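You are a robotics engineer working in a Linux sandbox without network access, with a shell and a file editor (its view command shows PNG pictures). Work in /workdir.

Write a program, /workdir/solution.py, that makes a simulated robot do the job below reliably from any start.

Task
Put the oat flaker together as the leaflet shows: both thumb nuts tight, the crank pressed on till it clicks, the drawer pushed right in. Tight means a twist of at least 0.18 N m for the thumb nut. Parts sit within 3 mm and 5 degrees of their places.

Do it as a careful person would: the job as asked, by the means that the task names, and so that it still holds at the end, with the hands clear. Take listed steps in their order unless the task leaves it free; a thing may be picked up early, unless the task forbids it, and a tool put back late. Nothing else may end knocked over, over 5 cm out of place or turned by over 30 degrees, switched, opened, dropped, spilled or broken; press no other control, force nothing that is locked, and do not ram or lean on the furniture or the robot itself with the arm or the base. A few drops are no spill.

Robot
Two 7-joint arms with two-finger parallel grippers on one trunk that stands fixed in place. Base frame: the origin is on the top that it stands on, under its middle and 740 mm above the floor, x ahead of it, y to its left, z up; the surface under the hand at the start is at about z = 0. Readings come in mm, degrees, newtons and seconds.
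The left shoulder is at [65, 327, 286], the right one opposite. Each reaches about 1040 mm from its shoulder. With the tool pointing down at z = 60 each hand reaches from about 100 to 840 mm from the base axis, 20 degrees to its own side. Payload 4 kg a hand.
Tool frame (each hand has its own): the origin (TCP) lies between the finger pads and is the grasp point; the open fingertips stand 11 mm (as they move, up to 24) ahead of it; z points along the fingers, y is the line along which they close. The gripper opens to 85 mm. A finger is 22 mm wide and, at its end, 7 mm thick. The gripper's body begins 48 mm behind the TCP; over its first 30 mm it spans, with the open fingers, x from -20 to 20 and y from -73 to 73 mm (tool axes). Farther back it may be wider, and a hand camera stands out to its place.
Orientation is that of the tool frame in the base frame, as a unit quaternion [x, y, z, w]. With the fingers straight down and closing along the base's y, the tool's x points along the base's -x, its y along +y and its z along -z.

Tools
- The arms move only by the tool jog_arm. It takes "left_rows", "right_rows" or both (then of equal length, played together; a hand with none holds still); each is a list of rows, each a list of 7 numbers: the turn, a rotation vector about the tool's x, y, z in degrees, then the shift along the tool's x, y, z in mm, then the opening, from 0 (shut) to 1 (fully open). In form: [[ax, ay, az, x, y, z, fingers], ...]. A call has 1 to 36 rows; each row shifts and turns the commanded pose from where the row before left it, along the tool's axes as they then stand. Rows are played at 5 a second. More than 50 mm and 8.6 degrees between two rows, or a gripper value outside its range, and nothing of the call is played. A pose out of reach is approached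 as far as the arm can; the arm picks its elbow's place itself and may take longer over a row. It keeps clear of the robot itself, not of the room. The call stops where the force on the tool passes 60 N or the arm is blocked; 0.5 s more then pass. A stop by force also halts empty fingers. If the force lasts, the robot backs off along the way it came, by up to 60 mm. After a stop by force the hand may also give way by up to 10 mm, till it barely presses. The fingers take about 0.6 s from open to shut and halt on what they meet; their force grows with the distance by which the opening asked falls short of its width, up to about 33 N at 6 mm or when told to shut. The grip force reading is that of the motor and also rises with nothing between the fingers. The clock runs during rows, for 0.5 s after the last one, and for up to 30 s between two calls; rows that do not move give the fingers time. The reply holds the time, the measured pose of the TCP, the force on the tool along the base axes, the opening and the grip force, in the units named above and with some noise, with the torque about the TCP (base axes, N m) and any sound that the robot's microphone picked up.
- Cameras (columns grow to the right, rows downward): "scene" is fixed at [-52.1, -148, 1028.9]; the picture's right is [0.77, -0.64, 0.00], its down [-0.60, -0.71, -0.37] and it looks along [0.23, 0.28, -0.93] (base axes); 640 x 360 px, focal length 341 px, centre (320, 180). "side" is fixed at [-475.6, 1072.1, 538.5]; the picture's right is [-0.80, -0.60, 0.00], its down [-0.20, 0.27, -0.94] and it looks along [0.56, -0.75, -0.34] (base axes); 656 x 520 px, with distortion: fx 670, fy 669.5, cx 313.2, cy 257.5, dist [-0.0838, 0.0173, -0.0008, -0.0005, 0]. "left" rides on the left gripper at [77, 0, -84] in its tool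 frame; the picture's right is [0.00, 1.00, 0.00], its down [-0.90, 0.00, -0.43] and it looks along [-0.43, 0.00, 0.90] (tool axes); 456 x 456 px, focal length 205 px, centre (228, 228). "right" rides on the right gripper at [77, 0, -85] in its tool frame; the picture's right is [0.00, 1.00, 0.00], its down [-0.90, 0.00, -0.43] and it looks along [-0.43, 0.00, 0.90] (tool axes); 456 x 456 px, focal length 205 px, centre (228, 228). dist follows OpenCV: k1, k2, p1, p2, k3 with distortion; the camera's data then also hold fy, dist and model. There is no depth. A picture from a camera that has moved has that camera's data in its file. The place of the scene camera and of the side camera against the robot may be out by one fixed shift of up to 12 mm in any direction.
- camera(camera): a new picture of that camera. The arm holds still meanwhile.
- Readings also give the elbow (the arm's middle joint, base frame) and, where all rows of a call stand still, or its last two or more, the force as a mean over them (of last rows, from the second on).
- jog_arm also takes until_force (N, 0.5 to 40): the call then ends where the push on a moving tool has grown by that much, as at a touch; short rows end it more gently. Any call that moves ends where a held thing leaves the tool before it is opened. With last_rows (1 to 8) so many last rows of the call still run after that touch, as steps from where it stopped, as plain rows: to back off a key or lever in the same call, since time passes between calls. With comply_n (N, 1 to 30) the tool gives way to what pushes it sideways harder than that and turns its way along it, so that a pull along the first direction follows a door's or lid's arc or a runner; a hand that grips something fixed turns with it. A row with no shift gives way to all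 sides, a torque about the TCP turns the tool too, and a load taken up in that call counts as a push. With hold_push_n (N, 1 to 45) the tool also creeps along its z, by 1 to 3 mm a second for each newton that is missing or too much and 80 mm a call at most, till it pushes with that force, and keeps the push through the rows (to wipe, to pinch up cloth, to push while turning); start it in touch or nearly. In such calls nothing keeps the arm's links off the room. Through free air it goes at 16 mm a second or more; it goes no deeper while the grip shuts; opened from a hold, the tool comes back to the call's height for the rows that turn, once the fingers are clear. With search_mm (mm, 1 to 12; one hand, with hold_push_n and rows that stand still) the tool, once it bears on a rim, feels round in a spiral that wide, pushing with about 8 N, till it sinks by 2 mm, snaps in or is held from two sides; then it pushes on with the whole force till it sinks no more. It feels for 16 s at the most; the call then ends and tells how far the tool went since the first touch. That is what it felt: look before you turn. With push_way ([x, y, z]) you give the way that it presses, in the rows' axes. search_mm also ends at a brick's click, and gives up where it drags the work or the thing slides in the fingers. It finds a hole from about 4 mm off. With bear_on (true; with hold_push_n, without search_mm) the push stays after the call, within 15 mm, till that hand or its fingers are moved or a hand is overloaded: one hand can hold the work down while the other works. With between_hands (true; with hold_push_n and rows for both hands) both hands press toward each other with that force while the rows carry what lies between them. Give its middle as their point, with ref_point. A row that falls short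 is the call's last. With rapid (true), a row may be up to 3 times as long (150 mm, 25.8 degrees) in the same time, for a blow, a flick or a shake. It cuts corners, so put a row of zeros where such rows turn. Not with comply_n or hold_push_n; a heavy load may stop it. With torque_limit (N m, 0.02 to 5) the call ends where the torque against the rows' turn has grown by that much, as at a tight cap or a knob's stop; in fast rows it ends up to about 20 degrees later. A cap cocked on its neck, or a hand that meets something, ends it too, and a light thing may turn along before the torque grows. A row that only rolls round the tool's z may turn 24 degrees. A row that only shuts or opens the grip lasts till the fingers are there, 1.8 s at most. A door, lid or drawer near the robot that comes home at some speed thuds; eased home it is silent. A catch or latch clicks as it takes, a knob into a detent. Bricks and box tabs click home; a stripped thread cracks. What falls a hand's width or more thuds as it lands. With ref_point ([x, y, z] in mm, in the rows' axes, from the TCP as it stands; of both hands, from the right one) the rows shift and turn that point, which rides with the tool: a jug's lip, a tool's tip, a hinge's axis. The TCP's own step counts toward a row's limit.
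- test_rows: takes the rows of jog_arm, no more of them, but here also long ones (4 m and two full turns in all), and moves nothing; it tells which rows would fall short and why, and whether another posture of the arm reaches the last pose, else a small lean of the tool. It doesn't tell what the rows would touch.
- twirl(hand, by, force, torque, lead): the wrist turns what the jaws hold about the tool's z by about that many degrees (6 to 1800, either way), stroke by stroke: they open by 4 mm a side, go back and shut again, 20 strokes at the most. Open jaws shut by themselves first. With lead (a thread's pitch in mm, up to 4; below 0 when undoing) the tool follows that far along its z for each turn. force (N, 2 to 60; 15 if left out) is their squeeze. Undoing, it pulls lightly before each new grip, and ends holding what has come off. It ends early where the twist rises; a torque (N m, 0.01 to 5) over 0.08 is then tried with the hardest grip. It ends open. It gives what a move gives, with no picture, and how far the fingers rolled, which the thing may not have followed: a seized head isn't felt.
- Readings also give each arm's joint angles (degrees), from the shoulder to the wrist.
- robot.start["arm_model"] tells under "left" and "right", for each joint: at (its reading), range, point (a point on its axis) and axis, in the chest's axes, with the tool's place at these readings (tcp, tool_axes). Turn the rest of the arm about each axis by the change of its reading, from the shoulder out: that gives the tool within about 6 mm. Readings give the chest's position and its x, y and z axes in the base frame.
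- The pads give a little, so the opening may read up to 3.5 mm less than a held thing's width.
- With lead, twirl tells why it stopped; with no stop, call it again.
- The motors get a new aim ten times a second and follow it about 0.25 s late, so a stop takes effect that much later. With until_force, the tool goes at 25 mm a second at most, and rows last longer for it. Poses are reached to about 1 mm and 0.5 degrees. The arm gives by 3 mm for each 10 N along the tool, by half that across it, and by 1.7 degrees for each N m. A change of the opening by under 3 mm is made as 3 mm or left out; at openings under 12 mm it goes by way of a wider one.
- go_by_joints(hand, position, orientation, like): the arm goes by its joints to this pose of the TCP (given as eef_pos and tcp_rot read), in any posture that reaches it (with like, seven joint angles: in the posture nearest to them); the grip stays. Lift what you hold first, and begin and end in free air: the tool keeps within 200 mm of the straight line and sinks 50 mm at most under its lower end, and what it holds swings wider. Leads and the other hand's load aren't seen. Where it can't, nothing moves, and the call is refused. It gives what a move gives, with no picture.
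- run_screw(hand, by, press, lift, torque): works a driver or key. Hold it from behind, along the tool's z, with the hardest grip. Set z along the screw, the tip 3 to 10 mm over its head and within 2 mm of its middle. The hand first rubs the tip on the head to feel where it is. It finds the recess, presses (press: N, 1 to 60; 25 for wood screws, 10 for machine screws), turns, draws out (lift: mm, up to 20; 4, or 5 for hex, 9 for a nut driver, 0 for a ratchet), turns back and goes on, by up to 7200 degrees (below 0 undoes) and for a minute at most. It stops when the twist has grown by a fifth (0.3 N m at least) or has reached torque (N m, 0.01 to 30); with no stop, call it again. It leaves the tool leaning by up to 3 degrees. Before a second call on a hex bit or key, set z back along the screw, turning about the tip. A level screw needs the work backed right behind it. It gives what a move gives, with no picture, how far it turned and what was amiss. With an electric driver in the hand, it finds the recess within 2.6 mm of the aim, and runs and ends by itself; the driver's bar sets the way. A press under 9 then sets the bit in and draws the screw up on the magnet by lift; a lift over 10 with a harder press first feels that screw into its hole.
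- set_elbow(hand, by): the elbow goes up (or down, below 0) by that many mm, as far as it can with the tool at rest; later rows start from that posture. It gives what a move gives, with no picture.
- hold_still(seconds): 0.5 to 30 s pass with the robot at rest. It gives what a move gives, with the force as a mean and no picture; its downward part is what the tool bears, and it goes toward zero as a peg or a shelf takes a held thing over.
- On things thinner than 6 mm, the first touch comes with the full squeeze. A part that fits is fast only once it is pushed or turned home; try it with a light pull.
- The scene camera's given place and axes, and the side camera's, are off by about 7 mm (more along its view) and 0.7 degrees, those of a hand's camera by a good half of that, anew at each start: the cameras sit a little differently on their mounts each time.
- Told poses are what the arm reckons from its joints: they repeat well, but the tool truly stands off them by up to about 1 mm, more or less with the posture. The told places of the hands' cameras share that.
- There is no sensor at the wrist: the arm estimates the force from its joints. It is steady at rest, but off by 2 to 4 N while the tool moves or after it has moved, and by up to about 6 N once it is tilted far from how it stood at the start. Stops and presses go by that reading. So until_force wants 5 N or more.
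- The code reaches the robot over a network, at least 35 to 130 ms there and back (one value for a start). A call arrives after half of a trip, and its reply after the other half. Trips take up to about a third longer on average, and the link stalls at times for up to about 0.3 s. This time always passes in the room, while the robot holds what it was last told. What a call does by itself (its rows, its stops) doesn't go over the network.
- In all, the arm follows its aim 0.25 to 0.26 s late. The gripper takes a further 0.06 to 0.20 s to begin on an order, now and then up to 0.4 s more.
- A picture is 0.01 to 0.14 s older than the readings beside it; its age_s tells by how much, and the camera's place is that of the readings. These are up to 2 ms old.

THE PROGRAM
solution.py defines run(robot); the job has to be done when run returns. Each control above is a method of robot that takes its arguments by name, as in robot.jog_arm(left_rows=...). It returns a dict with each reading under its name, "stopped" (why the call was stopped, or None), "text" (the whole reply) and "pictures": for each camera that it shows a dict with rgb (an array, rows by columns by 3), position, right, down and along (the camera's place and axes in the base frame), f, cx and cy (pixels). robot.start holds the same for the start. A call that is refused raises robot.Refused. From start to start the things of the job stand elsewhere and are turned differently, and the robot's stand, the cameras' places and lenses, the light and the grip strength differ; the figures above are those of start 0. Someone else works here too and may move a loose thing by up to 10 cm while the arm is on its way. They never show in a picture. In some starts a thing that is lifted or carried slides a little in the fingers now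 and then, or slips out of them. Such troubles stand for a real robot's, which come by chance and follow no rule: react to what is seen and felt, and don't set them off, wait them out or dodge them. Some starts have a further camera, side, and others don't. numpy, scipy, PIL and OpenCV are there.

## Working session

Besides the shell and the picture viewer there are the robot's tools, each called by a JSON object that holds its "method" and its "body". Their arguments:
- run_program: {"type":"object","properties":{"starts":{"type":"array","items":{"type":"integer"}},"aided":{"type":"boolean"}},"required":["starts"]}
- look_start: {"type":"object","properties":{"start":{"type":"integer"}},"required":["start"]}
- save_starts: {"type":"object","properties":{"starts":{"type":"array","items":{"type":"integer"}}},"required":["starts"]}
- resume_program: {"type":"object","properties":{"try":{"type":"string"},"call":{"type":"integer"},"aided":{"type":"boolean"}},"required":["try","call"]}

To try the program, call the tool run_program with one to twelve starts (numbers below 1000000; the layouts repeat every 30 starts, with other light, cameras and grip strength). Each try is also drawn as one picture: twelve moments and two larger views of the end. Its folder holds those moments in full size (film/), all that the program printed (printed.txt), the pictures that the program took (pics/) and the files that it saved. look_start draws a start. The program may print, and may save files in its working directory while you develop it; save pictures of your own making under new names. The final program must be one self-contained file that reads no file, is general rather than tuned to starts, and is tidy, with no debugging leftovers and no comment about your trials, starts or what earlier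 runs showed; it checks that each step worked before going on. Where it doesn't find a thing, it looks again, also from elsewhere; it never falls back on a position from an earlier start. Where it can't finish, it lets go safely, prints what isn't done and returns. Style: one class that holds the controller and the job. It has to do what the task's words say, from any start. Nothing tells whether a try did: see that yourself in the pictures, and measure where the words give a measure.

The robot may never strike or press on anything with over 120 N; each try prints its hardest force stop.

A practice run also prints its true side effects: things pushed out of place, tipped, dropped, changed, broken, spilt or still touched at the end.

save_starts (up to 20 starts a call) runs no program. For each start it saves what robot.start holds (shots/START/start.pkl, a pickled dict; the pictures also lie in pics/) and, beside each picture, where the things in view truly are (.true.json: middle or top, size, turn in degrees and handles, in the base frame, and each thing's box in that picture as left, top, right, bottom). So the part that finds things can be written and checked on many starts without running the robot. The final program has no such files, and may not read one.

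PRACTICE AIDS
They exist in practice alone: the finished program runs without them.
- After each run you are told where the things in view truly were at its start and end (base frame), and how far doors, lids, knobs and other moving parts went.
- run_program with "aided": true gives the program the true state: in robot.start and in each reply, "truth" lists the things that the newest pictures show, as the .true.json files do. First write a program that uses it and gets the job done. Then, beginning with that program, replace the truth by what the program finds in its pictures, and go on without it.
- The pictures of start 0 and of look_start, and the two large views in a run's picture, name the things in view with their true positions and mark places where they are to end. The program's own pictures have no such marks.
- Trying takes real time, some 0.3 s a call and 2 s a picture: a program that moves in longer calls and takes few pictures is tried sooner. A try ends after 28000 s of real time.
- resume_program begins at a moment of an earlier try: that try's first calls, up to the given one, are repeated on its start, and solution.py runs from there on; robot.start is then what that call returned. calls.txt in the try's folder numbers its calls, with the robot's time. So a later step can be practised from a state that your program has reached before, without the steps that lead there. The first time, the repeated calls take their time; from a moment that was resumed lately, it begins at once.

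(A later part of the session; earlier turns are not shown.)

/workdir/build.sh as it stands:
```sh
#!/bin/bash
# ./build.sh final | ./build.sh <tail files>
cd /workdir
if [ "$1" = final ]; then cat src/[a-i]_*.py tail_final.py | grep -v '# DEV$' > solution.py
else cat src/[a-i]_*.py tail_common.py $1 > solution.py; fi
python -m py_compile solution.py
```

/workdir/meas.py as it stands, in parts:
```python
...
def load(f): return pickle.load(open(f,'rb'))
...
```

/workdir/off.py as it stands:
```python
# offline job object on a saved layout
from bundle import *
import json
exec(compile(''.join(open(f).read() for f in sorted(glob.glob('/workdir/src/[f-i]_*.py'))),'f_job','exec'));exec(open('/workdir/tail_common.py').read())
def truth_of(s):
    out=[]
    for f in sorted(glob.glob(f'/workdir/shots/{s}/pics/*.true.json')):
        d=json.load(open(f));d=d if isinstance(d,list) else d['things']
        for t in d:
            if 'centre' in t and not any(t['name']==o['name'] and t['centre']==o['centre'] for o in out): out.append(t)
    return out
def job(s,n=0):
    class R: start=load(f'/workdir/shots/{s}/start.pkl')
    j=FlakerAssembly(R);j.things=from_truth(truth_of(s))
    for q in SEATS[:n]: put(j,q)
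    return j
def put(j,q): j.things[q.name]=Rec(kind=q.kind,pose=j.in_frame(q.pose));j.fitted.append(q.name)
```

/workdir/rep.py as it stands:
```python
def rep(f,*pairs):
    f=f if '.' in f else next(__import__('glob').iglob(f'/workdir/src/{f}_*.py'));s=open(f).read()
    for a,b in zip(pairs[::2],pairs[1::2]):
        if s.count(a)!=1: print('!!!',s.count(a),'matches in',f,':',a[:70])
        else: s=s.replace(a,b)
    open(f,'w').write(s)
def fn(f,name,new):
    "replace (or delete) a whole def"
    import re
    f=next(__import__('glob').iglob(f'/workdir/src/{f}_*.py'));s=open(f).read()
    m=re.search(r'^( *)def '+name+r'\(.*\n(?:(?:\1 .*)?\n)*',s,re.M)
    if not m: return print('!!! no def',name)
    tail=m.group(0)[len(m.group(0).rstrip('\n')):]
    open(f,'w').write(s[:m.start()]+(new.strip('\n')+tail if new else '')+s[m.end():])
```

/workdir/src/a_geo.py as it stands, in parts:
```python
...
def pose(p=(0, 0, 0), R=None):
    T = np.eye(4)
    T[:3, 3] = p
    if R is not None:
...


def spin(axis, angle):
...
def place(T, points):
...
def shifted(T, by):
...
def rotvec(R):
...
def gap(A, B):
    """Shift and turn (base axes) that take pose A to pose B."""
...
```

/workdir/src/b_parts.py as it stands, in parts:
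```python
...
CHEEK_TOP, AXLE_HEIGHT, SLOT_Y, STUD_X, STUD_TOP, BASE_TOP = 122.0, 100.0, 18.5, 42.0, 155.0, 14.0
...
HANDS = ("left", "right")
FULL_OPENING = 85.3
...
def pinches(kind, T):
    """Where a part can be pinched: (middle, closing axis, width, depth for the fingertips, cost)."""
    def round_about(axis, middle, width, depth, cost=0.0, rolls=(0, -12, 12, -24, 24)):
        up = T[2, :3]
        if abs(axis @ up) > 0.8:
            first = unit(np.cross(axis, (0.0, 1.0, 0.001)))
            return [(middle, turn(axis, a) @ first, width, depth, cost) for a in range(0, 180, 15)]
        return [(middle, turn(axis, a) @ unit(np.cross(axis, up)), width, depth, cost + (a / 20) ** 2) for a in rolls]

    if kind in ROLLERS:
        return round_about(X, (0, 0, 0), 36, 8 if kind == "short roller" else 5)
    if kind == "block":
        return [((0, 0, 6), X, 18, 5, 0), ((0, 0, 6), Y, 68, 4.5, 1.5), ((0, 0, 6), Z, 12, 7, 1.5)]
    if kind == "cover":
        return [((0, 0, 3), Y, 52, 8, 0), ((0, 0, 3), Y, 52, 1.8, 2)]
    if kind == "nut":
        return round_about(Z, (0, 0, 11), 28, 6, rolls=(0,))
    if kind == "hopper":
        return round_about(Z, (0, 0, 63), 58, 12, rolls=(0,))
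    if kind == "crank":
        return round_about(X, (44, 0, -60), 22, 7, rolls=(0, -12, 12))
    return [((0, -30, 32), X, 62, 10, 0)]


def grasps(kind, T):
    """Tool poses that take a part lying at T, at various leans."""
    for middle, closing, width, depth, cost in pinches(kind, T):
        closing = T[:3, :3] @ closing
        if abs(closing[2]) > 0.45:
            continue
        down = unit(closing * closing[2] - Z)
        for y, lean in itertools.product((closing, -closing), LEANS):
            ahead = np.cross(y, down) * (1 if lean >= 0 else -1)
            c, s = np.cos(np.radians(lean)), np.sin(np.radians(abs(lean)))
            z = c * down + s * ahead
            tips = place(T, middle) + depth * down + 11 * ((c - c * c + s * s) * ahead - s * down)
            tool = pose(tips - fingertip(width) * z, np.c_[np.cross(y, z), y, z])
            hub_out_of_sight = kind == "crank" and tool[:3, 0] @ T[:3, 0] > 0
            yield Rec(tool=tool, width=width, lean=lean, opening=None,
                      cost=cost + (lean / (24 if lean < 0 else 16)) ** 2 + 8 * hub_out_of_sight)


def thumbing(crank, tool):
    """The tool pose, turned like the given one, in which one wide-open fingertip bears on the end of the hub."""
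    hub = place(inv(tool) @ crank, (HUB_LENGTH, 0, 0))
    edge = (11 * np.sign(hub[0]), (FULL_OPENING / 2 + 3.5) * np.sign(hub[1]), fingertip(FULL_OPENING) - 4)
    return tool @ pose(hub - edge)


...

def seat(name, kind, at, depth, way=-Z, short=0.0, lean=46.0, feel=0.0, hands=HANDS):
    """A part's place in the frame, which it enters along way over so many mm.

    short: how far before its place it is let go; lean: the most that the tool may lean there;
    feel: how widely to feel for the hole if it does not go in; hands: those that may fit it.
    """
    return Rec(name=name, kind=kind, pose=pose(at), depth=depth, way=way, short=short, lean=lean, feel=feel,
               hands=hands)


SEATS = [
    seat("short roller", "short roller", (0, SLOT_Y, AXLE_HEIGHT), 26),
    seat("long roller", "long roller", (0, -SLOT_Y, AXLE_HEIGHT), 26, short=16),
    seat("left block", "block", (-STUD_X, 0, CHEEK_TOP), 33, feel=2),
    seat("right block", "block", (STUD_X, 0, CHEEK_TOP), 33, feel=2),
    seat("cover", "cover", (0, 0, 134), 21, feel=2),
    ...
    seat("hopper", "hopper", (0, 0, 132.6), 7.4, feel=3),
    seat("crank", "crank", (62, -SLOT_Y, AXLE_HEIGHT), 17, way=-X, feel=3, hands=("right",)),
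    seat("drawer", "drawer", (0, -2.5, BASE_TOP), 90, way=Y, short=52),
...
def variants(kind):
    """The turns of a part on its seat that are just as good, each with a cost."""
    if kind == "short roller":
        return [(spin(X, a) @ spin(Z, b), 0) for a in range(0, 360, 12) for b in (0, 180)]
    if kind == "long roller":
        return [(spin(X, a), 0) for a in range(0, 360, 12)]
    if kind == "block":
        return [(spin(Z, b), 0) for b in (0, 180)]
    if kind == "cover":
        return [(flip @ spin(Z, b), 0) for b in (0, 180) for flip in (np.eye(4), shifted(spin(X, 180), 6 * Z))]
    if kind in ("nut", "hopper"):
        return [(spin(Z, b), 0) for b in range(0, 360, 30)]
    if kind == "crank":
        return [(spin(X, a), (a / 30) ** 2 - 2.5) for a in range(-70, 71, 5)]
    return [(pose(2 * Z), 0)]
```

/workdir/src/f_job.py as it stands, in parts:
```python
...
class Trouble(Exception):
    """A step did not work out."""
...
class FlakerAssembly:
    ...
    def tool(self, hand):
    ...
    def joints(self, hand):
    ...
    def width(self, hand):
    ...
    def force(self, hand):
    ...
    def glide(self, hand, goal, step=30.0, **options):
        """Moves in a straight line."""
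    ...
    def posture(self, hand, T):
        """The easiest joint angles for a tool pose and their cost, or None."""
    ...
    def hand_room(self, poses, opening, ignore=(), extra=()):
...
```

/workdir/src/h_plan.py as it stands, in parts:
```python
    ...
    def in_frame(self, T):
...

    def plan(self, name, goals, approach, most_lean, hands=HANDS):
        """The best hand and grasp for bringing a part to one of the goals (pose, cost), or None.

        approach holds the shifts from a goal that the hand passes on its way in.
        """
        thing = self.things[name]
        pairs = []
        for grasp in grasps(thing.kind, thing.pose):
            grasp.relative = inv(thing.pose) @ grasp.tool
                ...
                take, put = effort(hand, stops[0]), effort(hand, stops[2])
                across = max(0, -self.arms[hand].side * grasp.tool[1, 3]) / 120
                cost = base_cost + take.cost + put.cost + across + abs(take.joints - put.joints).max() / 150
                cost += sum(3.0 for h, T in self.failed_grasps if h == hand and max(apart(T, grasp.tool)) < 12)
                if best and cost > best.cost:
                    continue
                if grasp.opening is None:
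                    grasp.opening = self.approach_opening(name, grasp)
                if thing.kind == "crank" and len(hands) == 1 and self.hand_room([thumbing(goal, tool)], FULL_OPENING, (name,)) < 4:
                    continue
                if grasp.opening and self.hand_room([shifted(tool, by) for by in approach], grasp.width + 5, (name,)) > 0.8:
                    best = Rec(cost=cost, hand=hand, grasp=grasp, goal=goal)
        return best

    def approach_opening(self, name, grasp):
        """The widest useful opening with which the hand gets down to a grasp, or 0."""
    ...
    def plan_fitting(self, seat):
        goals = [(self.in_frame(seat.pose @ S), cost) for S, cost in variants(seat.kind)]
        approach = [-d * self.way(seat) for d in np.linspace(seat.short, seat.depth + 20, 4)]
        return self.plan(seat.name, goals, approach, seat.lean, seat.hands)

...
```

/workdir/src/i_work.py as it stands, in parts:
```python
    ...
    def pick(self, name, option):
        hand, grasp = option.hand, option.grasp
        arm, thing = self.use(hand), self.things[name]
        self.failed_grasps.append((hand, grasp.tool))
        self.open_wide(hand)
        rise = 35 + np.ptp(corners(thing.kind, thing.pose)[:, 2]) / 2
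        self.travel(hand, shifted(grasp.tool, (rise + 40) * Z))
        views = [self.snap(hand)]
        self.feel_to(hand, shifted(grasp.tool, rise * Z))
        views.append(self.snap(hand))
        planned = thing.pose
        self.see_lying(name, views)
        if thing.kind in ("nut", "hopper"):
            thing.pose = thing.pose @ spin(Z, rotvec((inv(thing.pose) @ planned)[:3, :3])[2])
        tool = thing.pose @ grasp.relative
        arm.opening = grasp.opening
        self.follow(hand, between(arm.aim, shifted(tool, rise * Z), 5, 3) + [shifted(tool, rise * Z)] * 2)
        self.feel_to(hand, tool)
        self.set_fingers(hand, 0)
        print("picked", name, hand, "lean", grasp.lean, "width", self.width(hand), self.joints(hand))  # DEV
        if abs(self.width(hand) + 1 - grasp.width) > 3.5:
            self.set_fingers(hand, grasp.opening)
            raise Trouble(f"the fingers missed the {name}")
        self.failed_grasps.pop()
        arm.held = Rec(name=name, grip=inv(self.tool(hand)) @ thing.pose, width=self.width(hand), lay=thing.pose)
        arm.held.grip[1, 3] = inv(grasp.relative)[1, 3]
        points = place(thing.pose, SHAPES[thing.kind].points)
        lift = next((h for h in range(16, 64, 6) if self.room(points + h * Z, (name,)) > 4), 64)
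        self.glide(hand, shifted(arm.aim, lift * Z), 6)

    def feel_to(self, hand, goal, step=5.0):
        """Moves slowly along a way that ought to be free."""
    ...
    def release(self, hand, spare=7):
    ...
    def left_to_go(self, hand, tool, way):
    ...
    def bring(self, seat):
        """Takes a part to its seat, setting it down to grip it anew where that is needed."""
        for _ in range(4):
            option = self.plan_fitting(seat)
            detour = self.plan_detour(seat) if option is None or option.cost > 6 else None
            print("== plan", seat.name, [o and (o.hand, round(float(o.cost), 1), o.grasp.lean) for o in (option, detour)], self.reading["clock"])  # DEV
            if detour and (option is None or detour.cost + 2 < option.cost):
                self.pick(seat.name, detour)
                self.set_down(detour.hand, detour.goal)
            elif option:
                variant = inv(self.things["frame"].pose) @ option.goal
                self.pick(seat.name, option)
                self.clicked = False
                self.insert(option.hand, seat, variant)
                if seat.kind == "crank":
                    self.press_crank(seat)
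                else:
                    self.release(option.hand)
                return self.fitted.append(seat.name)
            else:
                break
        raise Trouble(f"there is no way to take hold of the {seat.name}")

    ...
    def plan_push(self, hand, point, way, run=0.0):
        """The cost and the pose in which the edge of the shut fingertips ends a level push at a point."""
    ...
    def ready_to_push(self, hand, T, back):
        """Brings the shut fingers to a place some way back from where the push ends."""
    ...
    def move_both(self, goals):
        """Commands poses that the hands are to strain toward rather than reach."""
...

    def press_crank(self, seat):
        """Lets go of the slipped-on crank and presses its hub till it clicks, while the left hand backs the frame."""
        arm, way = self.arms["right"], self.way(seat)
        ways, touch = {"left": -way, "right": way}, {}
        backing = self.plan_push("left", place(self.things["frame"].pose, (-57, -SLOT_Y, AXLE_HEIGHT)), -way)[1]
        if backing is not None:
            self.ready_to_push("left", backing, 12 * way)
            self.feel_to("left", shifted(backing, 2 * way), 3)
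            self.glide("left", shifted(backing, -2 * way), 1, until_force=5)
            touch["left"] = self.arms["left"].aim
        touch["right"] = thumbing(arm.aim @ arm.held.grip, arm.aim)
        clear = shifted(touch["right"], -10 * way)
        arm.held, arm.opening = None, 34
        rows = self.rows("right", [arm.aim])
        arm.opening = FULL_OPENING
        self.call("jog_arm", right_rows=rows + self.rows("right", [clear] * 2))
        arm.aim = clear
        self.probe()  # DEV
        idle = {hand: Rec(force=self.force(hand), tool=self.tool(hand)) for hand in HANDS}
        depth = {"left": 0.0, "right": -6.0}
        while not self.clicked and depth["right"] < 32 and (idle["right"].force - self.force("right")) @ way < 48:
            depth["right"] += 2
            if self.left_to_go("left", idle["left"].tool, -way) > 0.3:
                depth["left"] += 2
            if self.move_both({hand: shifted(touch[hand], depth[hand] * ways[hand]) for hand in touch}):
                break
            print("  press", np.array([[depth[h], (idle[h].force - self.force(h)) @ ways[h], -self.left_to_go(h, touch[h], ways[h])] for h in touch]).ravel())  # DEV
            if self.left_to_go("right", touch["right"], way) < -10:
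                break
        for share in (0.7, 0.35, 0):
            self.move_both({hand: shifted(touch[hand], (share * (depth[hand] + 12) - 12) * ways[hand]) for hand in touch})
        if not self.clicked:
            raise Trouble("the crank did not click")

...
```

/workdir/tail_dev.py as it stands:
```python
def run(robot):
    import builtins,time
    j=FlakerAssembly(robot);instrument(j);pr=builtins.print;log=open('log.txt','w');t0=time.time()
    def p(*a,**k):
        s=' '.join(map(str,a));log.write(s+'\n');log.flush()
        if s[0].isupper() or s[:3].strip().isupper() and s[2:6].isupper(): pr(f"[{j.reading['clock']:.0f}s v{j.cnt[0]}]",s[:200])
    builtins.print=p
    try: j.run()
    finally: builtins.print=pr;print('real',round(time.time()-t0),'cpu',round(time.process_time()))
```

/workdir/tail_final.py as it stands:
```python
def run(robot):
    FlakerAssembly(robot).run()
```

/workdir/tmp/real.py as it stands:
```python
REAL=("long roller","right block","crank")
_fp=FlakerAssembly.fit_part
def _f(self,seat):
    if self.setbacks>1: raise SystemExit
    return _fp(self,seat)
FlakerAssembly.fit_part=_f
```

```bash
cd /workdir && cp -r src tmp/src_027 && python - <<'E'
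from rep import *
rep('b','''        return round_about(X, (44, 0, -60), 22, 7, rolls=(0, -12, 12))
''','''        return [((19.25, 0, -out), X, 4, 7.5, (out - 24) / 3) for out in (24, 25.5, 27)]
''','''            hub_out_of_sight = kind == "crank" and tool[:3, 0] @ T[:3, 0] > 0
            yield Rec(tool=tool, width=width, lean=lean, opening=None,
                      cost=cost + (lean / (24 if lean < 0 else 16)) ** 2 + 8 * hub_out_of_sight)
''','''            yield Rec(tool=tool, width=width, lean=lean, opening=None, cost=cost + (lean / (24 if lean < 0 else 16)) ** 2)
''','''(a / 30) ** 2 - 2.5) for a in range(-70, 71, 5)]''','''-2.0) for a in range(-160, 161, 5)]''')
fn('b','thumbing','')
rep('h','''                if thing.kind == "crank" and len(hands) == 1 and self.hand_room([thumbing(goal, tool)], FULL_OPENING, (name,)) < 4:
                    continue
''','')
E
cat > t7.py <<'E'
from off import *
q=SEATS[8]
for s in map(int,sys.argv[1:]):
    j=job(s,8);t0=time.time();o=j.plan_fitting(q)
    if not o: print(s,'NONE');continue
    F=j.things['frame'].pose;V=inv(F)@o.goal;tool=o.goal@o.grasp.relative;L=inv(F)@tool
    print(s,o.hand,round(o.cost,1),'lean',o.grasp.lean,'angle',rotvec(V[:3,:3])[0].round(),'z',L[:3,2],'x',L[:3,0],'hub',place(inv(o.grasp.relative),(19.25,0,0)),'open',o.grasp.opening,'room',[round(float(j.hand_room([T],9,('crank',))),1) for T in (tool,shifted(tool,20*Z),shifted(tool,45*Z))],j.posture('right',o.grasp.tool).joints.round(),j.posture('right',tool).joints.round(),round(time.time()-t0,1))
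E
python t7.py $(seq 0 29)
```

```text
0 right 0.6 lean -20 angle 135.0 z [-0.    0.42 -0.91] x [-0.    0.91  0.42] hub [-23.45   0.    29.13] open 26 room [0.9, 5.3, 11.9] [  9.  36.  -0. 125.  -9.  38.  -8.] [  74.   32.   -0.  105.   36.   44. -104.] 0.9
1 right 0.9 lean -20 angle 135.0 z [-0.    0.42 -0.91] x [0.   0.91 0.42] hub [-23.45   0.    29.13] open 26 room [0.9, 5.3, 11.9] [-16.  35.  -0. 128.   6.  37.   5.] [  77.   20.   -0.  128.   42.   40. -122.] 1.0
2 right 0.9 lean -20 angle 135.0 z [ 0.    0.42 -0.91] x [-0.    0.91  0.42] hub [-23.45  -0.    29.13] open 26 room [0.9, 5.3, 11.9] [  4.  38.  -0. 117.   1.  44.   1.] [  72.   29.   -0.  110.   37.   45. -112.] 1.6
3 right 0.6 lean -20 angle 135.0 z [ 0.    0.42 -0.91] x [0.   0.91 0.42] hub [-23.45  -0.    29.13] open 26 room [0.9, 5.3, 11.9] [ -1.  40.  -0. 112.   2.  48.   3.] [ 80.  24.  17. 121.  33.  24. -82.] 1.6
4 right 0.8 lean -20 angle 135.0 z [ 0.    0.42 -0.91] x [0.   0.91 0.42] hub [-23.45   0.    29.13] open 26 room [0.9, 5.3, 11.9] [ -5.  37.  -0. 122.   1.  41.   1.] [  71.   24.   -0.  119.   42.   38. -110.] 1.5
5 right 0.8 lean -20 angle 135.0 z [ 0.    0.42 -0.91] x [0.   0.91 0.42] hub [-23.45   0.    29.13] open 26 room [0.9, 5.3, 11.9] [ -4.  39.  -0. 117.   2.  45.   2.] [  69.   25.   -0.  117.   39.   42. -115.] 1.6
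6 right 0.7 lean -20 angle 135.0 z [-0.    0.42 -0.91] x [0.   0.91 0.42] hub [-23.45   0.    29.13] open 26 room [0.9, 5.3, 11.9] [ -1.  42.  -0. 107.  -1.  51.  -2.] [  74.   29.   -0.  110.   36.   45. -112.] 2.0
7 right 0.7 lean -20 angle 135.0 z [ 0.    0.42 -0.91] x [-0.    0.91  0.42] hub [-23.45   0.    29.13] open 26 room [0.9, 5.3, 11.9] [ -5.  42.  -0. 108.   5.  50.   7.] [ 79.  22.  19. 125.  36.  25. -91.] 1.9
8 right 0.6 lean -20 angle 135.0 z [ 0.    0.42 -0.91] x [-0.    0.91  0.42] hub [-23.45   0.    29.13] open 26 room [0.9, 5.3, 11.9] [ -0.  39.  -0. 116.  -5.  45.  -6.] [ 76.  23.  18. 123.  34.  22. -81.] 1.4
9 right 0.9 lean -20 angle 135.0 z [-0.    0.42 -0.91] x [-0.    0.91  0.42] hub [-23.45   0.    29.13] open 26 room [0.9, 5.3, 11.9] [  0.  38.  -0. 120.  -1.  43.  -1.] [  74.   27.   -0.  114.   38.   44. -114.] 1.5
10 right 0.8 lean -20 angle 135.0 z [-0.    0.42 -0.91] x [-0.    0.91  0.42] hub [-23.45   0.    29.13] open 26 room [0.9, 5.3, 11.9] [ -6.  38.  -0. 120.   2.  43.   2.] [  74.   25.   -0.  118.   39.   42. -116.] 1.5
11 right 0.6 lean -20 angle 135.0 z [-0.    0.42 -0.91] x [-0.    0.91  0.42] hub [-23.45   0.    29.13] open 26 room [0.9, 5.3, 11.9] [ 12.  37.  -0. 122.  -6.  41.  -6.] [  78.   31.   -0.  106.   38.   41. -101.] 1.8
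12 right 0.7 lean -20 angle 135.0 z [-0.    0.42 -0.91] x [0.   0.91 0.42] hub [-23.45   0.    29.13] open 26 room [0.9, 5.3, 11.9] [ -1.  39.  -0. 116.  -1.  45.  -2.] [  68.   27.   -0.  113.   39.   41. -109.] 1.5
13 right 0.6 lean -20 angle 135.0 z [-0.    0.42 -0.91] x [-0.    0.91  0.42] hub [-23.45   0.    29.13] open 26 room [0.9, 5.3, 11.9] [  1.  36.  -0. 124.  -1.  40.  -1.] [ 79.  26.  16. 117.  31.  27. -84.] 0.9
14 right 0.8 lean -20 angle 135.0 z [-0.    0.42 -0.91] x [0.   0.91 0.42] hub [-23.45  -0.    29.13] open 26 room [0.9, 5.3, 11.9] [ -6.  37.  -0. 123.   2.  40.   2.] [  77.   27.   -0.  114.   35.   47. -122.] 0.9
15 right 0.7 lean -20 angle 135.0 z [ 0.    0.42 -0.91] x [-0.    0.91  0.42] hub [-23.45   0.    29.13] open 26 room [0.9, 5.3, 11.9] [ 10.  36.  -0. 124.  -4.  40.  -4.] [  66.   30.   -0.  109.   39.   40. -101.] 0.9
16 right 0.8 lean -20 angle 135.0 z [-0.    0.42 -0.91] x [-0.    0.91  0.42] hub [-23.45   0.    29.13] open 26 room [0.9, 5.3, 11.9] [ -4.  39.  -0. 115.   2.  46.   3.] [  72.   26.   -0.  117.   41.   39. -108.] 1.4
17 right 0.6 lean -20 angle 135.0 z [ 0.    0.42 -0.91] x [-0.    0.91  0.42] hub [-23.45   0.    29.13] open 26 room [0.9, 5.3, 11.9] [ -7.  39.  -0. 115.   2.  46.   3.] [ 73.  25.  17. 119.  32.  25. -83.] 1.4
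18 right 0.8 lean -20 angle 135.0 z [ 0.    0.42 -0.91] x [0.   0.91 0.42] hub [-23.45   0.    29.13] open 26 room [0.9, 5.3, 11.9] [-10.  35.  -0. 127.   4.  38.   3.] [  68.   22.   -0.  124.   44.   36. -112.] 0.9
19 right 0.9 lean -20 angle 135.0 z [ 0.    0.42 -0.91] x [0.   0.91 0.42] hub [-23.45  -0.    29.13] open 26 room [0.9, 5.3, 11.9] [ -9.  40.  -0. 113.   6.  47.   7.] [  69.   21.   -0.  125.   46.   34. -110.] 1.4
20 right 0.5 lean -20 angle 135.0 z [-0.    0.42 -0.91] x [-0.    0.91  0.42] hub [-23.45   0.    29.13] open 26 room [0.9, 5.3, 11.9] [ 28.  39.  -0. 116. -11.  44. -14.] [ 79.  39.  -0.  90.  33.  44. -84.] 1.7
21 right 0.5 lean -20 angle 135.0 z [ 0.    0.42 -0.91] x [0.   0.91 0.42] hub [-23.45   0.    29.13] open 26 room [0.9, 5.3, 11.9] [ 13.  37.  -0. 120.  -5.  42.  -6.] [ 75.  30.  -0. 107.  39.  36. -91.] 1.4
22 right 0.7 lean -20 angle 135.0 z [ 0.    0.42 -0.91] x [-0.    0.91  0.42] hub [-23.45   0.    29.13] open 26 room [0.9, 5.3, 11.9] [ -5.  36.  -0. 125.   3.  39.   3.] [ 85.  21.  20. 127.  36.  20. -83.] 0.9
23 right 0.9 lean -20 angle 135.0 z [ 0.    0.42 -0.91] x [0.   0.91 0.42] hub [-23.45   0.    29.13] open 26 room [0.9, 5.3, 11.9] [ -7.  38.  -0. 119.   5.  43.   6.] [  79.   22.   -0.  124.   41.   40. -120.] 1.4
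24 right 0.7 lean -20 angle 135.0 z [ 0.    0.42 -0.91] x [0.   0.91 0.42] hub [-23.45   0.    29.13] open 26 room [0.9, 5.3, 11.9] [ -1.  37.  -0. 122.  -1.  41.  -1.] [  65.   30.   -0.  108.   38.   42. -104.] 1.4
25 right 0.6 lean -20 angle 135.0 z [ 0.    0.42 -0.91] x [-0.    0.91  0.42] hub [-23.45  -0.    29.13] open 26 room [0.9, 5.3, 11.9] [ 15.  36.  -0. 124.  -7.  39.  -7.] [ 72.  33.  -0. 102.  37.  38. -88.] 0.8
26 right 0.7 lean -20 angle 135.0 z [ 0.    0.42 -0.91] x [-0.    0.91  0.42] hub [-23.45   0.    29.13] open 26 room [0.9, 5.3, 11.9] [  7.  42.  -0. 108.  -2.  50.  -2.] [  75.   33.   -0.  102.   34.   49. -110.] 1.8
27 right 1.6 lean -20 angle 135.0 z [-0.    0.42 -0.91] x [-0.    0.91  0.42] hub [-23.45   0.    29.13] open 26 room [0.9, 5.3, 11.9] [ 30.  33.  -0. 138. -26.  28. -12.] [  87.   44.   -0.   79.   26.   67. -120.] 0.5
28 right 0.8 lean -20 angle 135.0 z [ 0.    0.42 -0.91] x [0.   0.91 0.42] hub [-23.45   0.    29.13] open 26 room [0.9, 5.3, 11.9] [ -8.  38.  -0. 117.   4.  44.   5.] [  71.   24.   -0.  119.   40.   41. -116.] 1.5
29 right 0.7 lean -20 angle 135.0 z [ 0.    0.42 -0.91] x [-0.    0.91  0.42] hub [-23.45   0.    29.13] open 26 room [0.9, 5.3, 11.9] [  2.  39.  -0. 114.  -1.  46.  -1.] [  73.   29.   -0.  110.   38.   42. -107.] 1.4
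```

```bash
cd /workdir && cat > t8.py <<'E'
from off import *
q=SEATS[8];j=job(3,8);th=j.things['crank']
for g in grasps('crank',th.pose):
    rel=inv(th.pose)@g.tool
    if g.lean>0 or rel[2,2]<-0.01 or rel[2,0]<0: continue
    op=j.approach_opening('crank',g)
    print(g.lean,place(inv(rel),(19.25,0,0)).round(1),op,round(float(j.hand_room([g.tool],19)),1),[(a,round(float(j.hand_room([shifted(j.in_frame(q.pose@spin(X,a))@rel,d*Z) for d in (0,20,45)],9,('crank',))),1)) for a in range(130,166,5)])
E
python t8.py
```

```text
0 [24.   0.  17.1] 26 2.3 [(130, -1.8), (135, 0.2), (140, 1.1), (145, 3.3), (150, 2.7), (155, 3.8), (160, 3.8), (165, 3.3)]
0 [25.5  0.  17.1] 26 3.7 [(130, -0.9), (135, -0.9), (140, 2.3), (145, 2.5), (150, 3.3), (155, 3.8), (160, 3.8), (165, 3.8)]
0 [27.   0.  17.1] 26 4.2 [(130, -0.4), (135, -0.2), (140, 1.5), (145, 2.8), (150, 3.8), (155, 3.8), (160, 3.8), (165, 3.8)]
```

```bash
cd /workdir && sed -i 's/or rel\[2,0\]<0/or rel[2,0]>0/' t8.py && python t8.py
```

```text
0 [-24.    0.   17.1] 26 2.3 [(130, -1.8), (135, 0.2), (140, 1.1), (145, 3.3), (150, 2.7), (155, 3.8), (160, 3.8), (165, 3.3)]
-10 [-24.1   0.   23.1] 26 2.5 [(130, -1.5), (135, 0.8), (140, 2.9), (145, 3.8), (150, 3.8), (155, 3.8), (160, 4.4), (165, 5.4)]
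-20 [-22.    0.   28.6] 0 0.9 [(130, -1.9), (135, 0.6), (140, 2.1), (145, 3.8), (150, 3.8), (155, 4.4), (160, 5.6), (165, 6.7)]
-30 [-18.3   0.   32.8] 0 0.4 [(130, -3.5), (135, -1.4), (140, 0.8), (145, 3.3), (150, 4.3), (155, 4.0), (160, 5.9), (165, 7.4)]
-36 [-15.6   0.   34.6] 0 0.5 [(130, -4.4), (135, -2.6), (140, -1.1), (145, 1.5), (150, 3.8), (155, 4.6), (160, 6.5), (165, 5.9)]
-45 [-11.3  -0.   36.2] 0 1.0 [(130, -5.0), (135, -4.1), (140, -3.2), (145, -1.7), (150, 0.4), (155, 3.5), (160, 4.9), (165, 6.5)]
-54 [-7.2  0.  36.8] 0 -2.6 [(130, -5.1), (135, -4.9), (140, -4.7), (145, -3.2), (150, -2.3), (155, -0.4), (160, 2.9), (165, 5.0)]
-60 [-4.7  0.  36.8] 0 -16.3 [(130, -4.7), (135, -4.9), (140, -4.7), (145, -4.9), (150, -3.5), (155, -2.3), (160, -0.8), (165, 3.4)]
0 [-25.5  -0.   17.1] 26 3.7 [(130, -0.9), (135, -0.9), (140, 2.3), (145, 2.5), (150, 3.3), (155, 3.8), (160, 3.8), (165, 3.8)]
-10 [-25.6   0.   23.4] 26 4.0 [(130, -0.5), (135, 0.4), (140, 2.2), (145, 3.5), (150, 3.8), (155, 3.8), (160, 5.8), (165, 6.1)]
-20 [-23.4  -0.   29.1] 26 2.4 [(130, -2.3), (135, 0.9), (140, 2.5), (145, 3.8), (150, 3.8), (155, 5.1), (160, 5.1), (165, 8.0)]
-30 [-19.6  -0.   33.6] 26 1.8 [(130, -3.1), (135, -1.6), (140, 0.6), (145, 2.8), (150, 4.3), (155, 4.8), (160, 7.2), (165, 7.0)]
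-36 [-16.8   0.   35.5] 26 1.7 [(130, -3.7), (135, -2.9), (140, -1.3), (145, 1.4), (150, 4.1), (155, 6.0), (160, 6.0), (165, 7.2)]
-45 [-12.3  -0.   37.3] 26 2.2 [(130, -4.5), (135, -3.0), (140, -3.1), (145, -1.9), (150, 0.9), (155, 4.6), (160, 6.3), (165, 7.6)]
-54 [-8.1 -0.  38. ] 0 -2.6 [(130, -4.2), (135, -4.2), (140, -3.5), (145, -2.5), (150, -2.4), (155, -0.7), (160, 2.8), (165, 6.1)]
-60 [-5.5  0.  38.1] 0 -16.3 [(130, -3.7), (135, -3.8), (140, -4.3), (145, -3.6), (150, -2.6), (155, -2.3), (160, -0.4), (165, 3.1)]
0 [-27.    0.   17.1] 26 4.2 [(130, -0.4), (135, -0.2), (140, 1.5), (145, 2.8), (150, 3.8), (155, 3.8), (160, 3.8), (165, 3.8)]
-10 [-27.1   0.   23.7] 26 4.2 [(130, -0.9), (135, 0.8), (140, 1.2), (145, 3.8), (150, 3.8), (155, 3.8), (160, 6.2), (165, 6.9)]
-20 [-24.9   0.   29.6] 26 3.9 [(130, -1.3), (135, 0.7), (140, 2.0), (145, 3.7), (150, 4.0), (155, 4.5), (160, 6.2), (165, 8.0)]
-30 [-20.9   0.   34.3] 26 3.3 [(130, -3.1), (135, -1.8), (140, 0.8), (145, 2.4), (150, 4.1), (155, 6.2), (160, 6.7), (165, 7.6)]
-36 [-18.    0.   36.4] 26 2.9 [(130, -2.9), (135, -3.1), (140, -1.6), (145, 1.3), (150, 3.8), (155, 6.3), (160, 6.4), (165, 8.0)]
-45 [-13.4  -0.   38.4] 26 3.4 [(130, -3.5), (135, -1.9), (140, -2.9), (145, -2.0), (150, 0.4), (155, 4.2), (160, 6.6), (165, 7.2)]
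-54 [-8.9  0.  39.3] 0 -2.6 [(130, -3.3), (135, -3.8), (140, -2.7), (145, -2.3), (150, -2.6), (155, -0.8), (160, 2.7), (165, 6.7)]
-60 [-6.2  0.  39.4] 0 -16.3 [(130, -2.8), (135, -3.6), (140, -3.6), (145, -3.0), (150, -2.5), (155, -2.4), (160, -0.6), (165, 2.9)]
```

```bash
cd /workdir && python - <<'E'
from rep import *
rep('b','''        return [((19.25, 0, -out), X, 4, 7.5, (out - 24) / 3) for out in (24, 25.5, 27)]
''','''        return [((19.25, 0, -25.5), X, 4, 7.5, 0)]
''','''            yield Rec(tool=tool, width=width, lean=lean, opening=None, cost=cost + (lean / (24 if lean < 0 else 16)) ** 2)
''','''            hub_out_of_sight = kind == "crank" and tool[:3, 0] @ T[:3, 2] < 0
            yield Rec(tool=tool, width=width, lean=lean, opening=None,
                      cost=cost + (lean / (24 if lean < 0 else 16)) ** 2 + 8 * hub_out_of_sight)
''','''def seat(name, kind, at, depth, way=-Z, short=0.0, lean=46.0, feel=0.0, hands=HANDS):''','''def seat(name, kind, at, depth, way=-Z, short=0.0, room=0.8, feel=0.0, hands=HANDS):''',
'''lean: the most that the tool may lean there;''','''room: the least that the hand needs there;''','''short=short, lean=lean, feel=feel''','''short=short, room=room, feel=feel''')
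rep('h','def plan(self, name, goals, approach, most_lean, hands=HANDS):','def plan(self, name, goals, approach, most_lean, room=0.8, hands=HANDS):','grasp.width + 5, (name,)) > 0.8:','grasp.width + 5, (name,)) > room:','approach, seat.lean, seat.hands)','approach, 46, seat.room, seat.hands)')
rep('b','way=-X, feel=3, hands','way=-X, room=3.5, feel=3, hands')
E
grep -n "\.lean" src/*.py; python t7.py $(seq 0 29); python -c "
from off import *
print(load('shots/0/start.pkl')['arm_model']['right']['range'])"
```

```text
src/i_work.py:22:        print("picked", name, hand, "lean", grasp.lean, "width", self.width(hand), self.joints(hand))  # DEV
src/i_work.py:117:            print("== plan", seat.name, [o and (o.hand, round(float(o.cost), 1), o.grasp.lean) for o in (option, detour)], self.reading["clock"])  # DEV
0 right 2.1 lean 10 angle 145.0 z [ 0.    0.71 -0.71] x [ 0.   -0.71 -0.71] hub [25.59 -0.   23.41] open 26 room [3.5, 9.8, 14.0] [ -9.  34. -27. 134.  25.  27. 134.] [ 87.  38.  -0. 110.  62.  53.  42.] 0.3
1 right 3.1 lean 10 angle 145.0 z [ 0.    0.71 -0.71] x [-0.   -0.71 -0.71] hub [25.59  0.   23.41] open 26 room [3.5, 9.8, 14.0] [   3.   33.   28.  138.  -29.   25. -136.] [ 94.  31.  -0. 129.  58.  53.  25.] 0.3
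2 right 2.9 lean 10 angle 145.0 z [ 0.    0.71 -0.71] x [ 0.   -0.71 -0.71] hub [25.59  0.   23.41] open 26 room [3.5, 9.8, 14.0] [  30.   39.   37.  127.  -36.   37. -139.] [ 86.  37.  -0. 113.  58.  56.  38.] 0.4
3 right 3.4 lean 10 angle 145.0 z [ 0.    0.71 -0.71] x [-0.   -0.71 -0.71] hub [25.59  0.   23.41] open 26 room [3.5, 9.8, 14.0] [  24.   40.   36.  122.  -33.   39. -141.] [ 81.  29.  -0. 133.  92.  41.  26.] 0.5
4 right 2.9 lean 10 angle 145.0 z [ 0.    0.71 -0.71] x [-0.   -0.71 -0.71] hub [25.59  0.   23.41] open 26 room [3.5, 9.8, 14.0] [  23.   37.   38.  132.  -39.   34. -136.] [ 86.  32.  -0. 124.  67.  50.  31.] 0.4
5 right 2.9 lean 10 angle 145.0 z [ 0.    0.71 -0.71] x [-0.   -0.71 -0.71] hub [25.59  0.   23.41] open 26 room [3.5, 9.8, 14.0] [  22.   39.   37.  126.  -35.   37. -138.] [ 84.  34.  -0. 120.  59.  54.  32.] 0.4
6 right 2.7 lean 10 angle 145.0 z [ 0.    0.71 -0.71] x [ 0.   -0.71 -0.71] hub [25.59  0.   23.41] open 26 room [3.5, 9.8, 14.0] [-25.  41. -35. 117.  32.  42. 145.] [ 87.  37.  -0. 112.  57.  57.  38.] 0.6
7 right 3.2 lean 10 angle 145.0 z [ 0.    0.71 -0.71] x [ 0.   -0.71 -0.71] hub [25.59 -0.   23.41] open 26 room [3.5, 9.8, 14.0] [  18.   41.   35.  118.  -30.   41. -137.] [ 81.  29.  -0. 135.  85.  44.  24.] 0.6
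8 right 3.0 lean 10 angle 145.0 z [-0.    0.71 -0.71] x [ 0.   -0.71 -0.71] hub [25.59 -0.   23.41] open 26 room [3.5, 9.8, 14.0] [-25.  39. -37. 126.  34.  36. 132.] [ 77.  29.  -0. 135.  95.  41.  24.] 0.4
9 right 2.5 lean 10 angle 145.0 z [-0.    0.71 -0.71] x [ 0.   -0.71 -0.71] hub [25.59  0.   23.41] open 26 room [3.5, 9.8, 14.0] [-27.  38. -38. 129.  38.  36. 138.] [ 88.  35.  -0. 116.  58.  56.  35.] 0.4
10 right 2.8 lean 10 angle 145.0 z [-0.    0.71 -0.71] x [ 0.   -0.71 -0.71] hub [25.59  0.   23.41] open 26 room [3.5, 9.8, 14.0] [  21.   38.   38.  129.  -37.   35. -137.] [ 88.  34.  -0. 120.  59.  55.  32.] 0.4
11 right 2.2 lean 10 angle 145.0 z [-0.    0.71 -0.71] x [ 0.   -0.71 -0.71] hub [25.59 -0.   23.41] open 26 room [3.5, 9.8, 14.0] [ -6.  34. -27. 132.  25.  29. 140.] [ 91.  36.  -0. 113.  67.  50.  41.] 0.4
12 right 2.5 lean 10 angle 145.0 z [ 0.    0.71 -0.71] x [ 0.   -0.71 -0.71] hub [25.59  0.   23.41] open 26 room [3.5, 9.8, 14.0] [-27.  39. -37. 126.  35.  37. 139.] [ 82.  35.  -0. 117.  63.  52.  36.] 0.4
13 right 2.8 lean 10 angle 145.0 z [ 0.    0.71 -0.71] x [-0.   -0.71 -0.71] hub [25.59  0.   23.41] open 26 room [3.5, 9.8, 14.0] [-27.  37. -39. 134.  40.  33. 135.] [ 81.  31.  -0. 127.  84.  43.  31.] 0.3
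14 right 2.8 lean 10 angle 145.0 z [-0.    0.71 -0.71] x [-0.   -0.71 -0.71] hub [25.59  0.   23.41] open 26 room [3.5, 9.8, 14.0] [  22.   37.   39.  133.  -39.   34. -134.] [ 90.  36.  -0. 113.  50.  61.  33.] 0.4
15 right 2.4 lean 10 angle 145.0 z [ 0.    0.71 -0.71] x [-0.   -0.71 -0.71] hub [25.59  0.   23.41] open 26 room [3.5, 9.8, 14.0] [ -9.  34. -27. 134.  27.  28. 141.] [ 79.  35.  -0. 116.  68.  49.  39.] 0.3
16 right 3.0 lean 10 angle 145.0 z [-0.    0.71 -0.71] x [ 0.   -0.71 -0.71] hub [25.59  0.   23.41] open 26 room [3.5, 9.8, 14.0] [  22.   39.   37.  125.  -34.   38. -138.] [ 86.  33.  -0. 122.  67.  50.  33.] 0.4
17 right 3.2 lean 10 angle 145.0 z [ 0.    0.71 -0.71] x [ 0.   -0.71 -0.71] hub [25.59 -0.   23.41] open 26 room [3.5, 9.8, 14.0] [  19.   39.   37.  125.  -35.   38. -138.] [ 75.  30.  -0. 130.  88.  42.  28.] 0.4
18 right 3.2 lean 10 angle 145.0 z [ 0.    0.71 -0.71] x [ 0.   -0.71 -0.71] hub [25.59  0.   23.41] open 26 room [3.5, 9.8, 14.0] [   9.   33.   28.  136.  -29.   27. -140.] [ 84.  30.  -0. 129.  70.  49.  27.] 0.3
19 right 2.8 lean 10 angle 145.0 z [-0.    0.71 -0.71] x [ 0.   -0.71 -0.71] hub [25.59  0.   23.41] open 26 room [3.5, 9.8, 14.0] [  15.   40.   36.  123.  -32.   38. -133.] [ 86.  30.  -0. 132.  74.  47.  26.] 0.5
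20 right 1.9 lean 10 angle 145.0 z [-0.    0.71 -0.71] x [ 0.   -0.71 -0.71] hub [25.59  0.   23.41] open 26 room [3.5, 9.8, 14.0] [ 13.  36. -26. 125.  19.  32. 132.] [ 97.  42.  11. 100.  62.  41.  58.] 0.4
21 right 2.4 lean 10 angle 145.0 z [ 0.    0.71 -0.71] x [-0.   -0.71 -0.71] hub [25.59  0.   23.41] open 26 room [3.5, 9.8, 14.0] [ -4.  35. -26. 130.  24.  31. 142.] [ 87.  35.  -0. 118.  78.  43.  40.] 0.4
22 right 3.8 lean 20 angle 145.0 z [-0.    0.57 -0.82] x [ 0.   -0.82 -0.57] hub [23.45 -0.   29.13] open 26 room [3.8, 10.2, 14.0] [  20.   41.   35.  125.  -27.   43. -144.] [ 78.  22.  -0. 134.  81.  30.  46.] 0.3
23 right 2.6 lean 10 angle 145.0 z [-0.    0.71 -0.71] x [ 0.   -0.71 -0.71] hub [25.59  0.   23.41] open 26 room [3.5, 9.8, 14.0] [  11.   35.   26.  129.  -24.   31. -142.] [ 96.  32.  -0. 126.  58.  54.  27.] 0.4
24 right 2.5 lean 10 angle 145.0 z [ 0.    0.71 -0.71] x [-0.   -0.71 -0.71] hub [25.59  0.   23.41] open 26 room [3.5, 9.8, 14.0] [-29.  37. -38. 132.  39.  34. 136.] [ 78.  36.  -0. 114.  64.  52.  40.] 0.4
25 right 2.3 lean 10 angle 145.0 z [-0.    0.71 -0.71] x [ 0.   -0.71 -0.71] hub [25.59 -0.   23.41] open 26 room [3.5, 9.8, 14.0] [ -3.  34. -27. 134.  26.  28. 137.] [ 92.  37.  12. 112.  70.  37.  48.] 0.3
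26 right 2.6 lean 10 angle 145.0 z [ 0.    0.71 -0.71] x [ 0.   -0.71 -0.71] hub [25.59  0.   23.41] open 26 room [3.5, 9.8, 14.0] [-17.  41. -35. 118.  32.  42. 144.] [ 87.  40.  -0. 104.  54.  60.  43.] 0.5
27 right 5.2 lean 36 angle 150.0 z [-0.    0.41 -0.91] x [ 0.   -0.91 -0.41] hub [16.79  0.   35.49] open 26 room [4.1, 9.1, 13.3] [ -0.  47. -32. 127.   4.  42. 141.] [87. 44. -0. 79. 25. 67. 61.] 0.3
28 right 2.7 lean 10 angle 145.0 z [ 0.    0.71 -0.71] x [-0.   -0.71 -0.71] hub [25.59  0.   23.41] open 26 room [3.5, 9.8, 14.0] [  18.   39.   37.  127.  -35.   36. -134.] [ 86.  33.  -0. 121.  60.  54.  32.] 0.4
29 right 2.6 lean 10 angle 145.0 z [-0.    0.71 -0.71] x [ 0.   -0.71 -0.71] hub [25.59  0.   23.41] open 26 room [3.5, 9.8, 14.0] [-24.  39. -37. 124.  35.  38. 141.] [ 87.  36.  -0. 115.  62.  53.  38.] 0.4
[[-175.0, 175.0], [-126.0, 126.0], [-175.0, 175.0], [2.0, 145.0], [-175.0, 175.0], [-117.0, 117.0], [-175.0, 175.0]]
```

```bash
cd /workdir && python - <<'E'
from rep import *
rep('b','room=3.5','room=4.5')
fn('i','press_crank','''
    def press_crank(self, seat):
        """Presses the held crank on till it clicks, while the left hand pushes back as the frame begins to slide."""
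        way = self.way(seat)
        ways = {"right": way}
        backing = self.plan_push("left", place(self.things["frame"].pose, (-57, -SLOT_Y, AXLE_HEIGHT)), -way)[1]
        if backing is not None and not self.clicked:
            self.ready_to_push("left", backing, 12 * way)
            self.feel_to("left", shifted(backing, 2 * way), 3)
            self.glide("left", shifted(backing, -2 * way), 1, until_force=5)
            ways["left"] = -way
        idle = {hand: Rec(force=self.force(hand), tool=self.tool(hand)) for hand in ways}
        for _ in range(22):
            if self.clicked or (idle["right"].force - self.force("right")) @ way > 44:
                break
            steps = {hand: 2 * (hand == "right" or self.left_to_go(hand, idle[hand].tool, -way) > 0.3) for hand in ways}
            if self.move_both({hand: shifted(self.arms[hand].aim, steps[hand] * ways[hand]) for hand in ways}):
                break
            print("  press", np.array([[(idle[h].force - self.force(h)) @ ways[h], -self.left_to_go(h, idle[h].tool, ways[h])] for h in ways]).ravel(), self.force("right"), self.width("right"), self.reading["right_grasp_force"], gap(idle["right"].tool, self.tool("right")))  # DEV
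            if self.left_to_go("right", idle["right"].tool, way) < -12:
                break
        for _ in range(2):
            self.move_both({hand: self.tool(hand) for hand in ways})
        print("  relaxed", self.force("right"), self.force("left"))  # DEV
        if "left" in ways:
            self.glide("left", shifted(self.arms["left"].aim, 15 * way), 5)
        if not self.clicked:
            self.glide("right", shifted(self.arms["right"].aim, -(seat.depth + 15) * way), 4)
            raise Trouble("the crank did not click")
''')
rep('i','''                    self.press_crank(seat)
                else:
                    self.release(option.hand)
''','''                    self.press_crank(seat)
                self.release(option.hand)
''','''if abs(self.width(hand) + 1 - grasp.width) > 3.5:''','''if not max(grasp.width - 4.5, 1.5) < self.width(hand) < grasp.width + 2.5:''')
E
./build.sh "tmp/quick.py tmp/real.py tail_dev.py"; python t7.py 0 3 8 22 27
```

```text
0 right 3.5 lean 20 angle 155.0 z [ 0.    0.71 -0.71] x [ 0.   -0.71 -0.71] hub [23.45  0.   29.13] open 26 room [5.1, 10.2, 15.2] [-17.  41. -35. 125.  23.  41. 137.] [ 87.  37.  -0. 110.  61.  54.  42.] 0.4
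3 right 5.0 lean 20 angle 155.0 z [ 0.    0.71 -0.71] x [-0.   -0.71 -0.71] hub [23.45  0.   29.13] open 26 room [5.1, 10.2, 15.2] [  27.   48.   42.  112.  -31.   55. -143.] [ 82.  29.  -0. 133.  90.  42.  26.] 0.6
8 right 4.6 lean 20 angle 155.0 z [-0.    0.71 -0.71] x [ 0.   -0.71 -0.71] hub [23.45  0.   29.13] open 26 room [5.1, 10.2, 15.2] [-24.  43. -34. 116.  23.  48. 145.] [ 78.  28.  -0. 135.  93.  41.  24.] 0.5
22 right 6.2 lean 30 angle 155.0 z [ 0.    0.57 -0.82] x [-0.   -0.82 -0.57] hub [19.6  -0.   33.58] open 26 room [4.8, 10.2, 14.6] [  23.   50.   41.  116.  -27.   58. -143.] [ 79.  21.  -0. 134.  80.  31.  46.] 0.4
27 right 8.1 lean 45 angle 155.0 z [-0.    0.34 -0.94] x [ 0.   -0.94 -0.34] hub [12.33 -0.   37.3 ] open 26 room [4.6, 8.2, 13.1] [ -6.  56. -37. 120.   8.  51. 138.] [86. 43. -0. 79. 21. 65. 64.] 0.5
```

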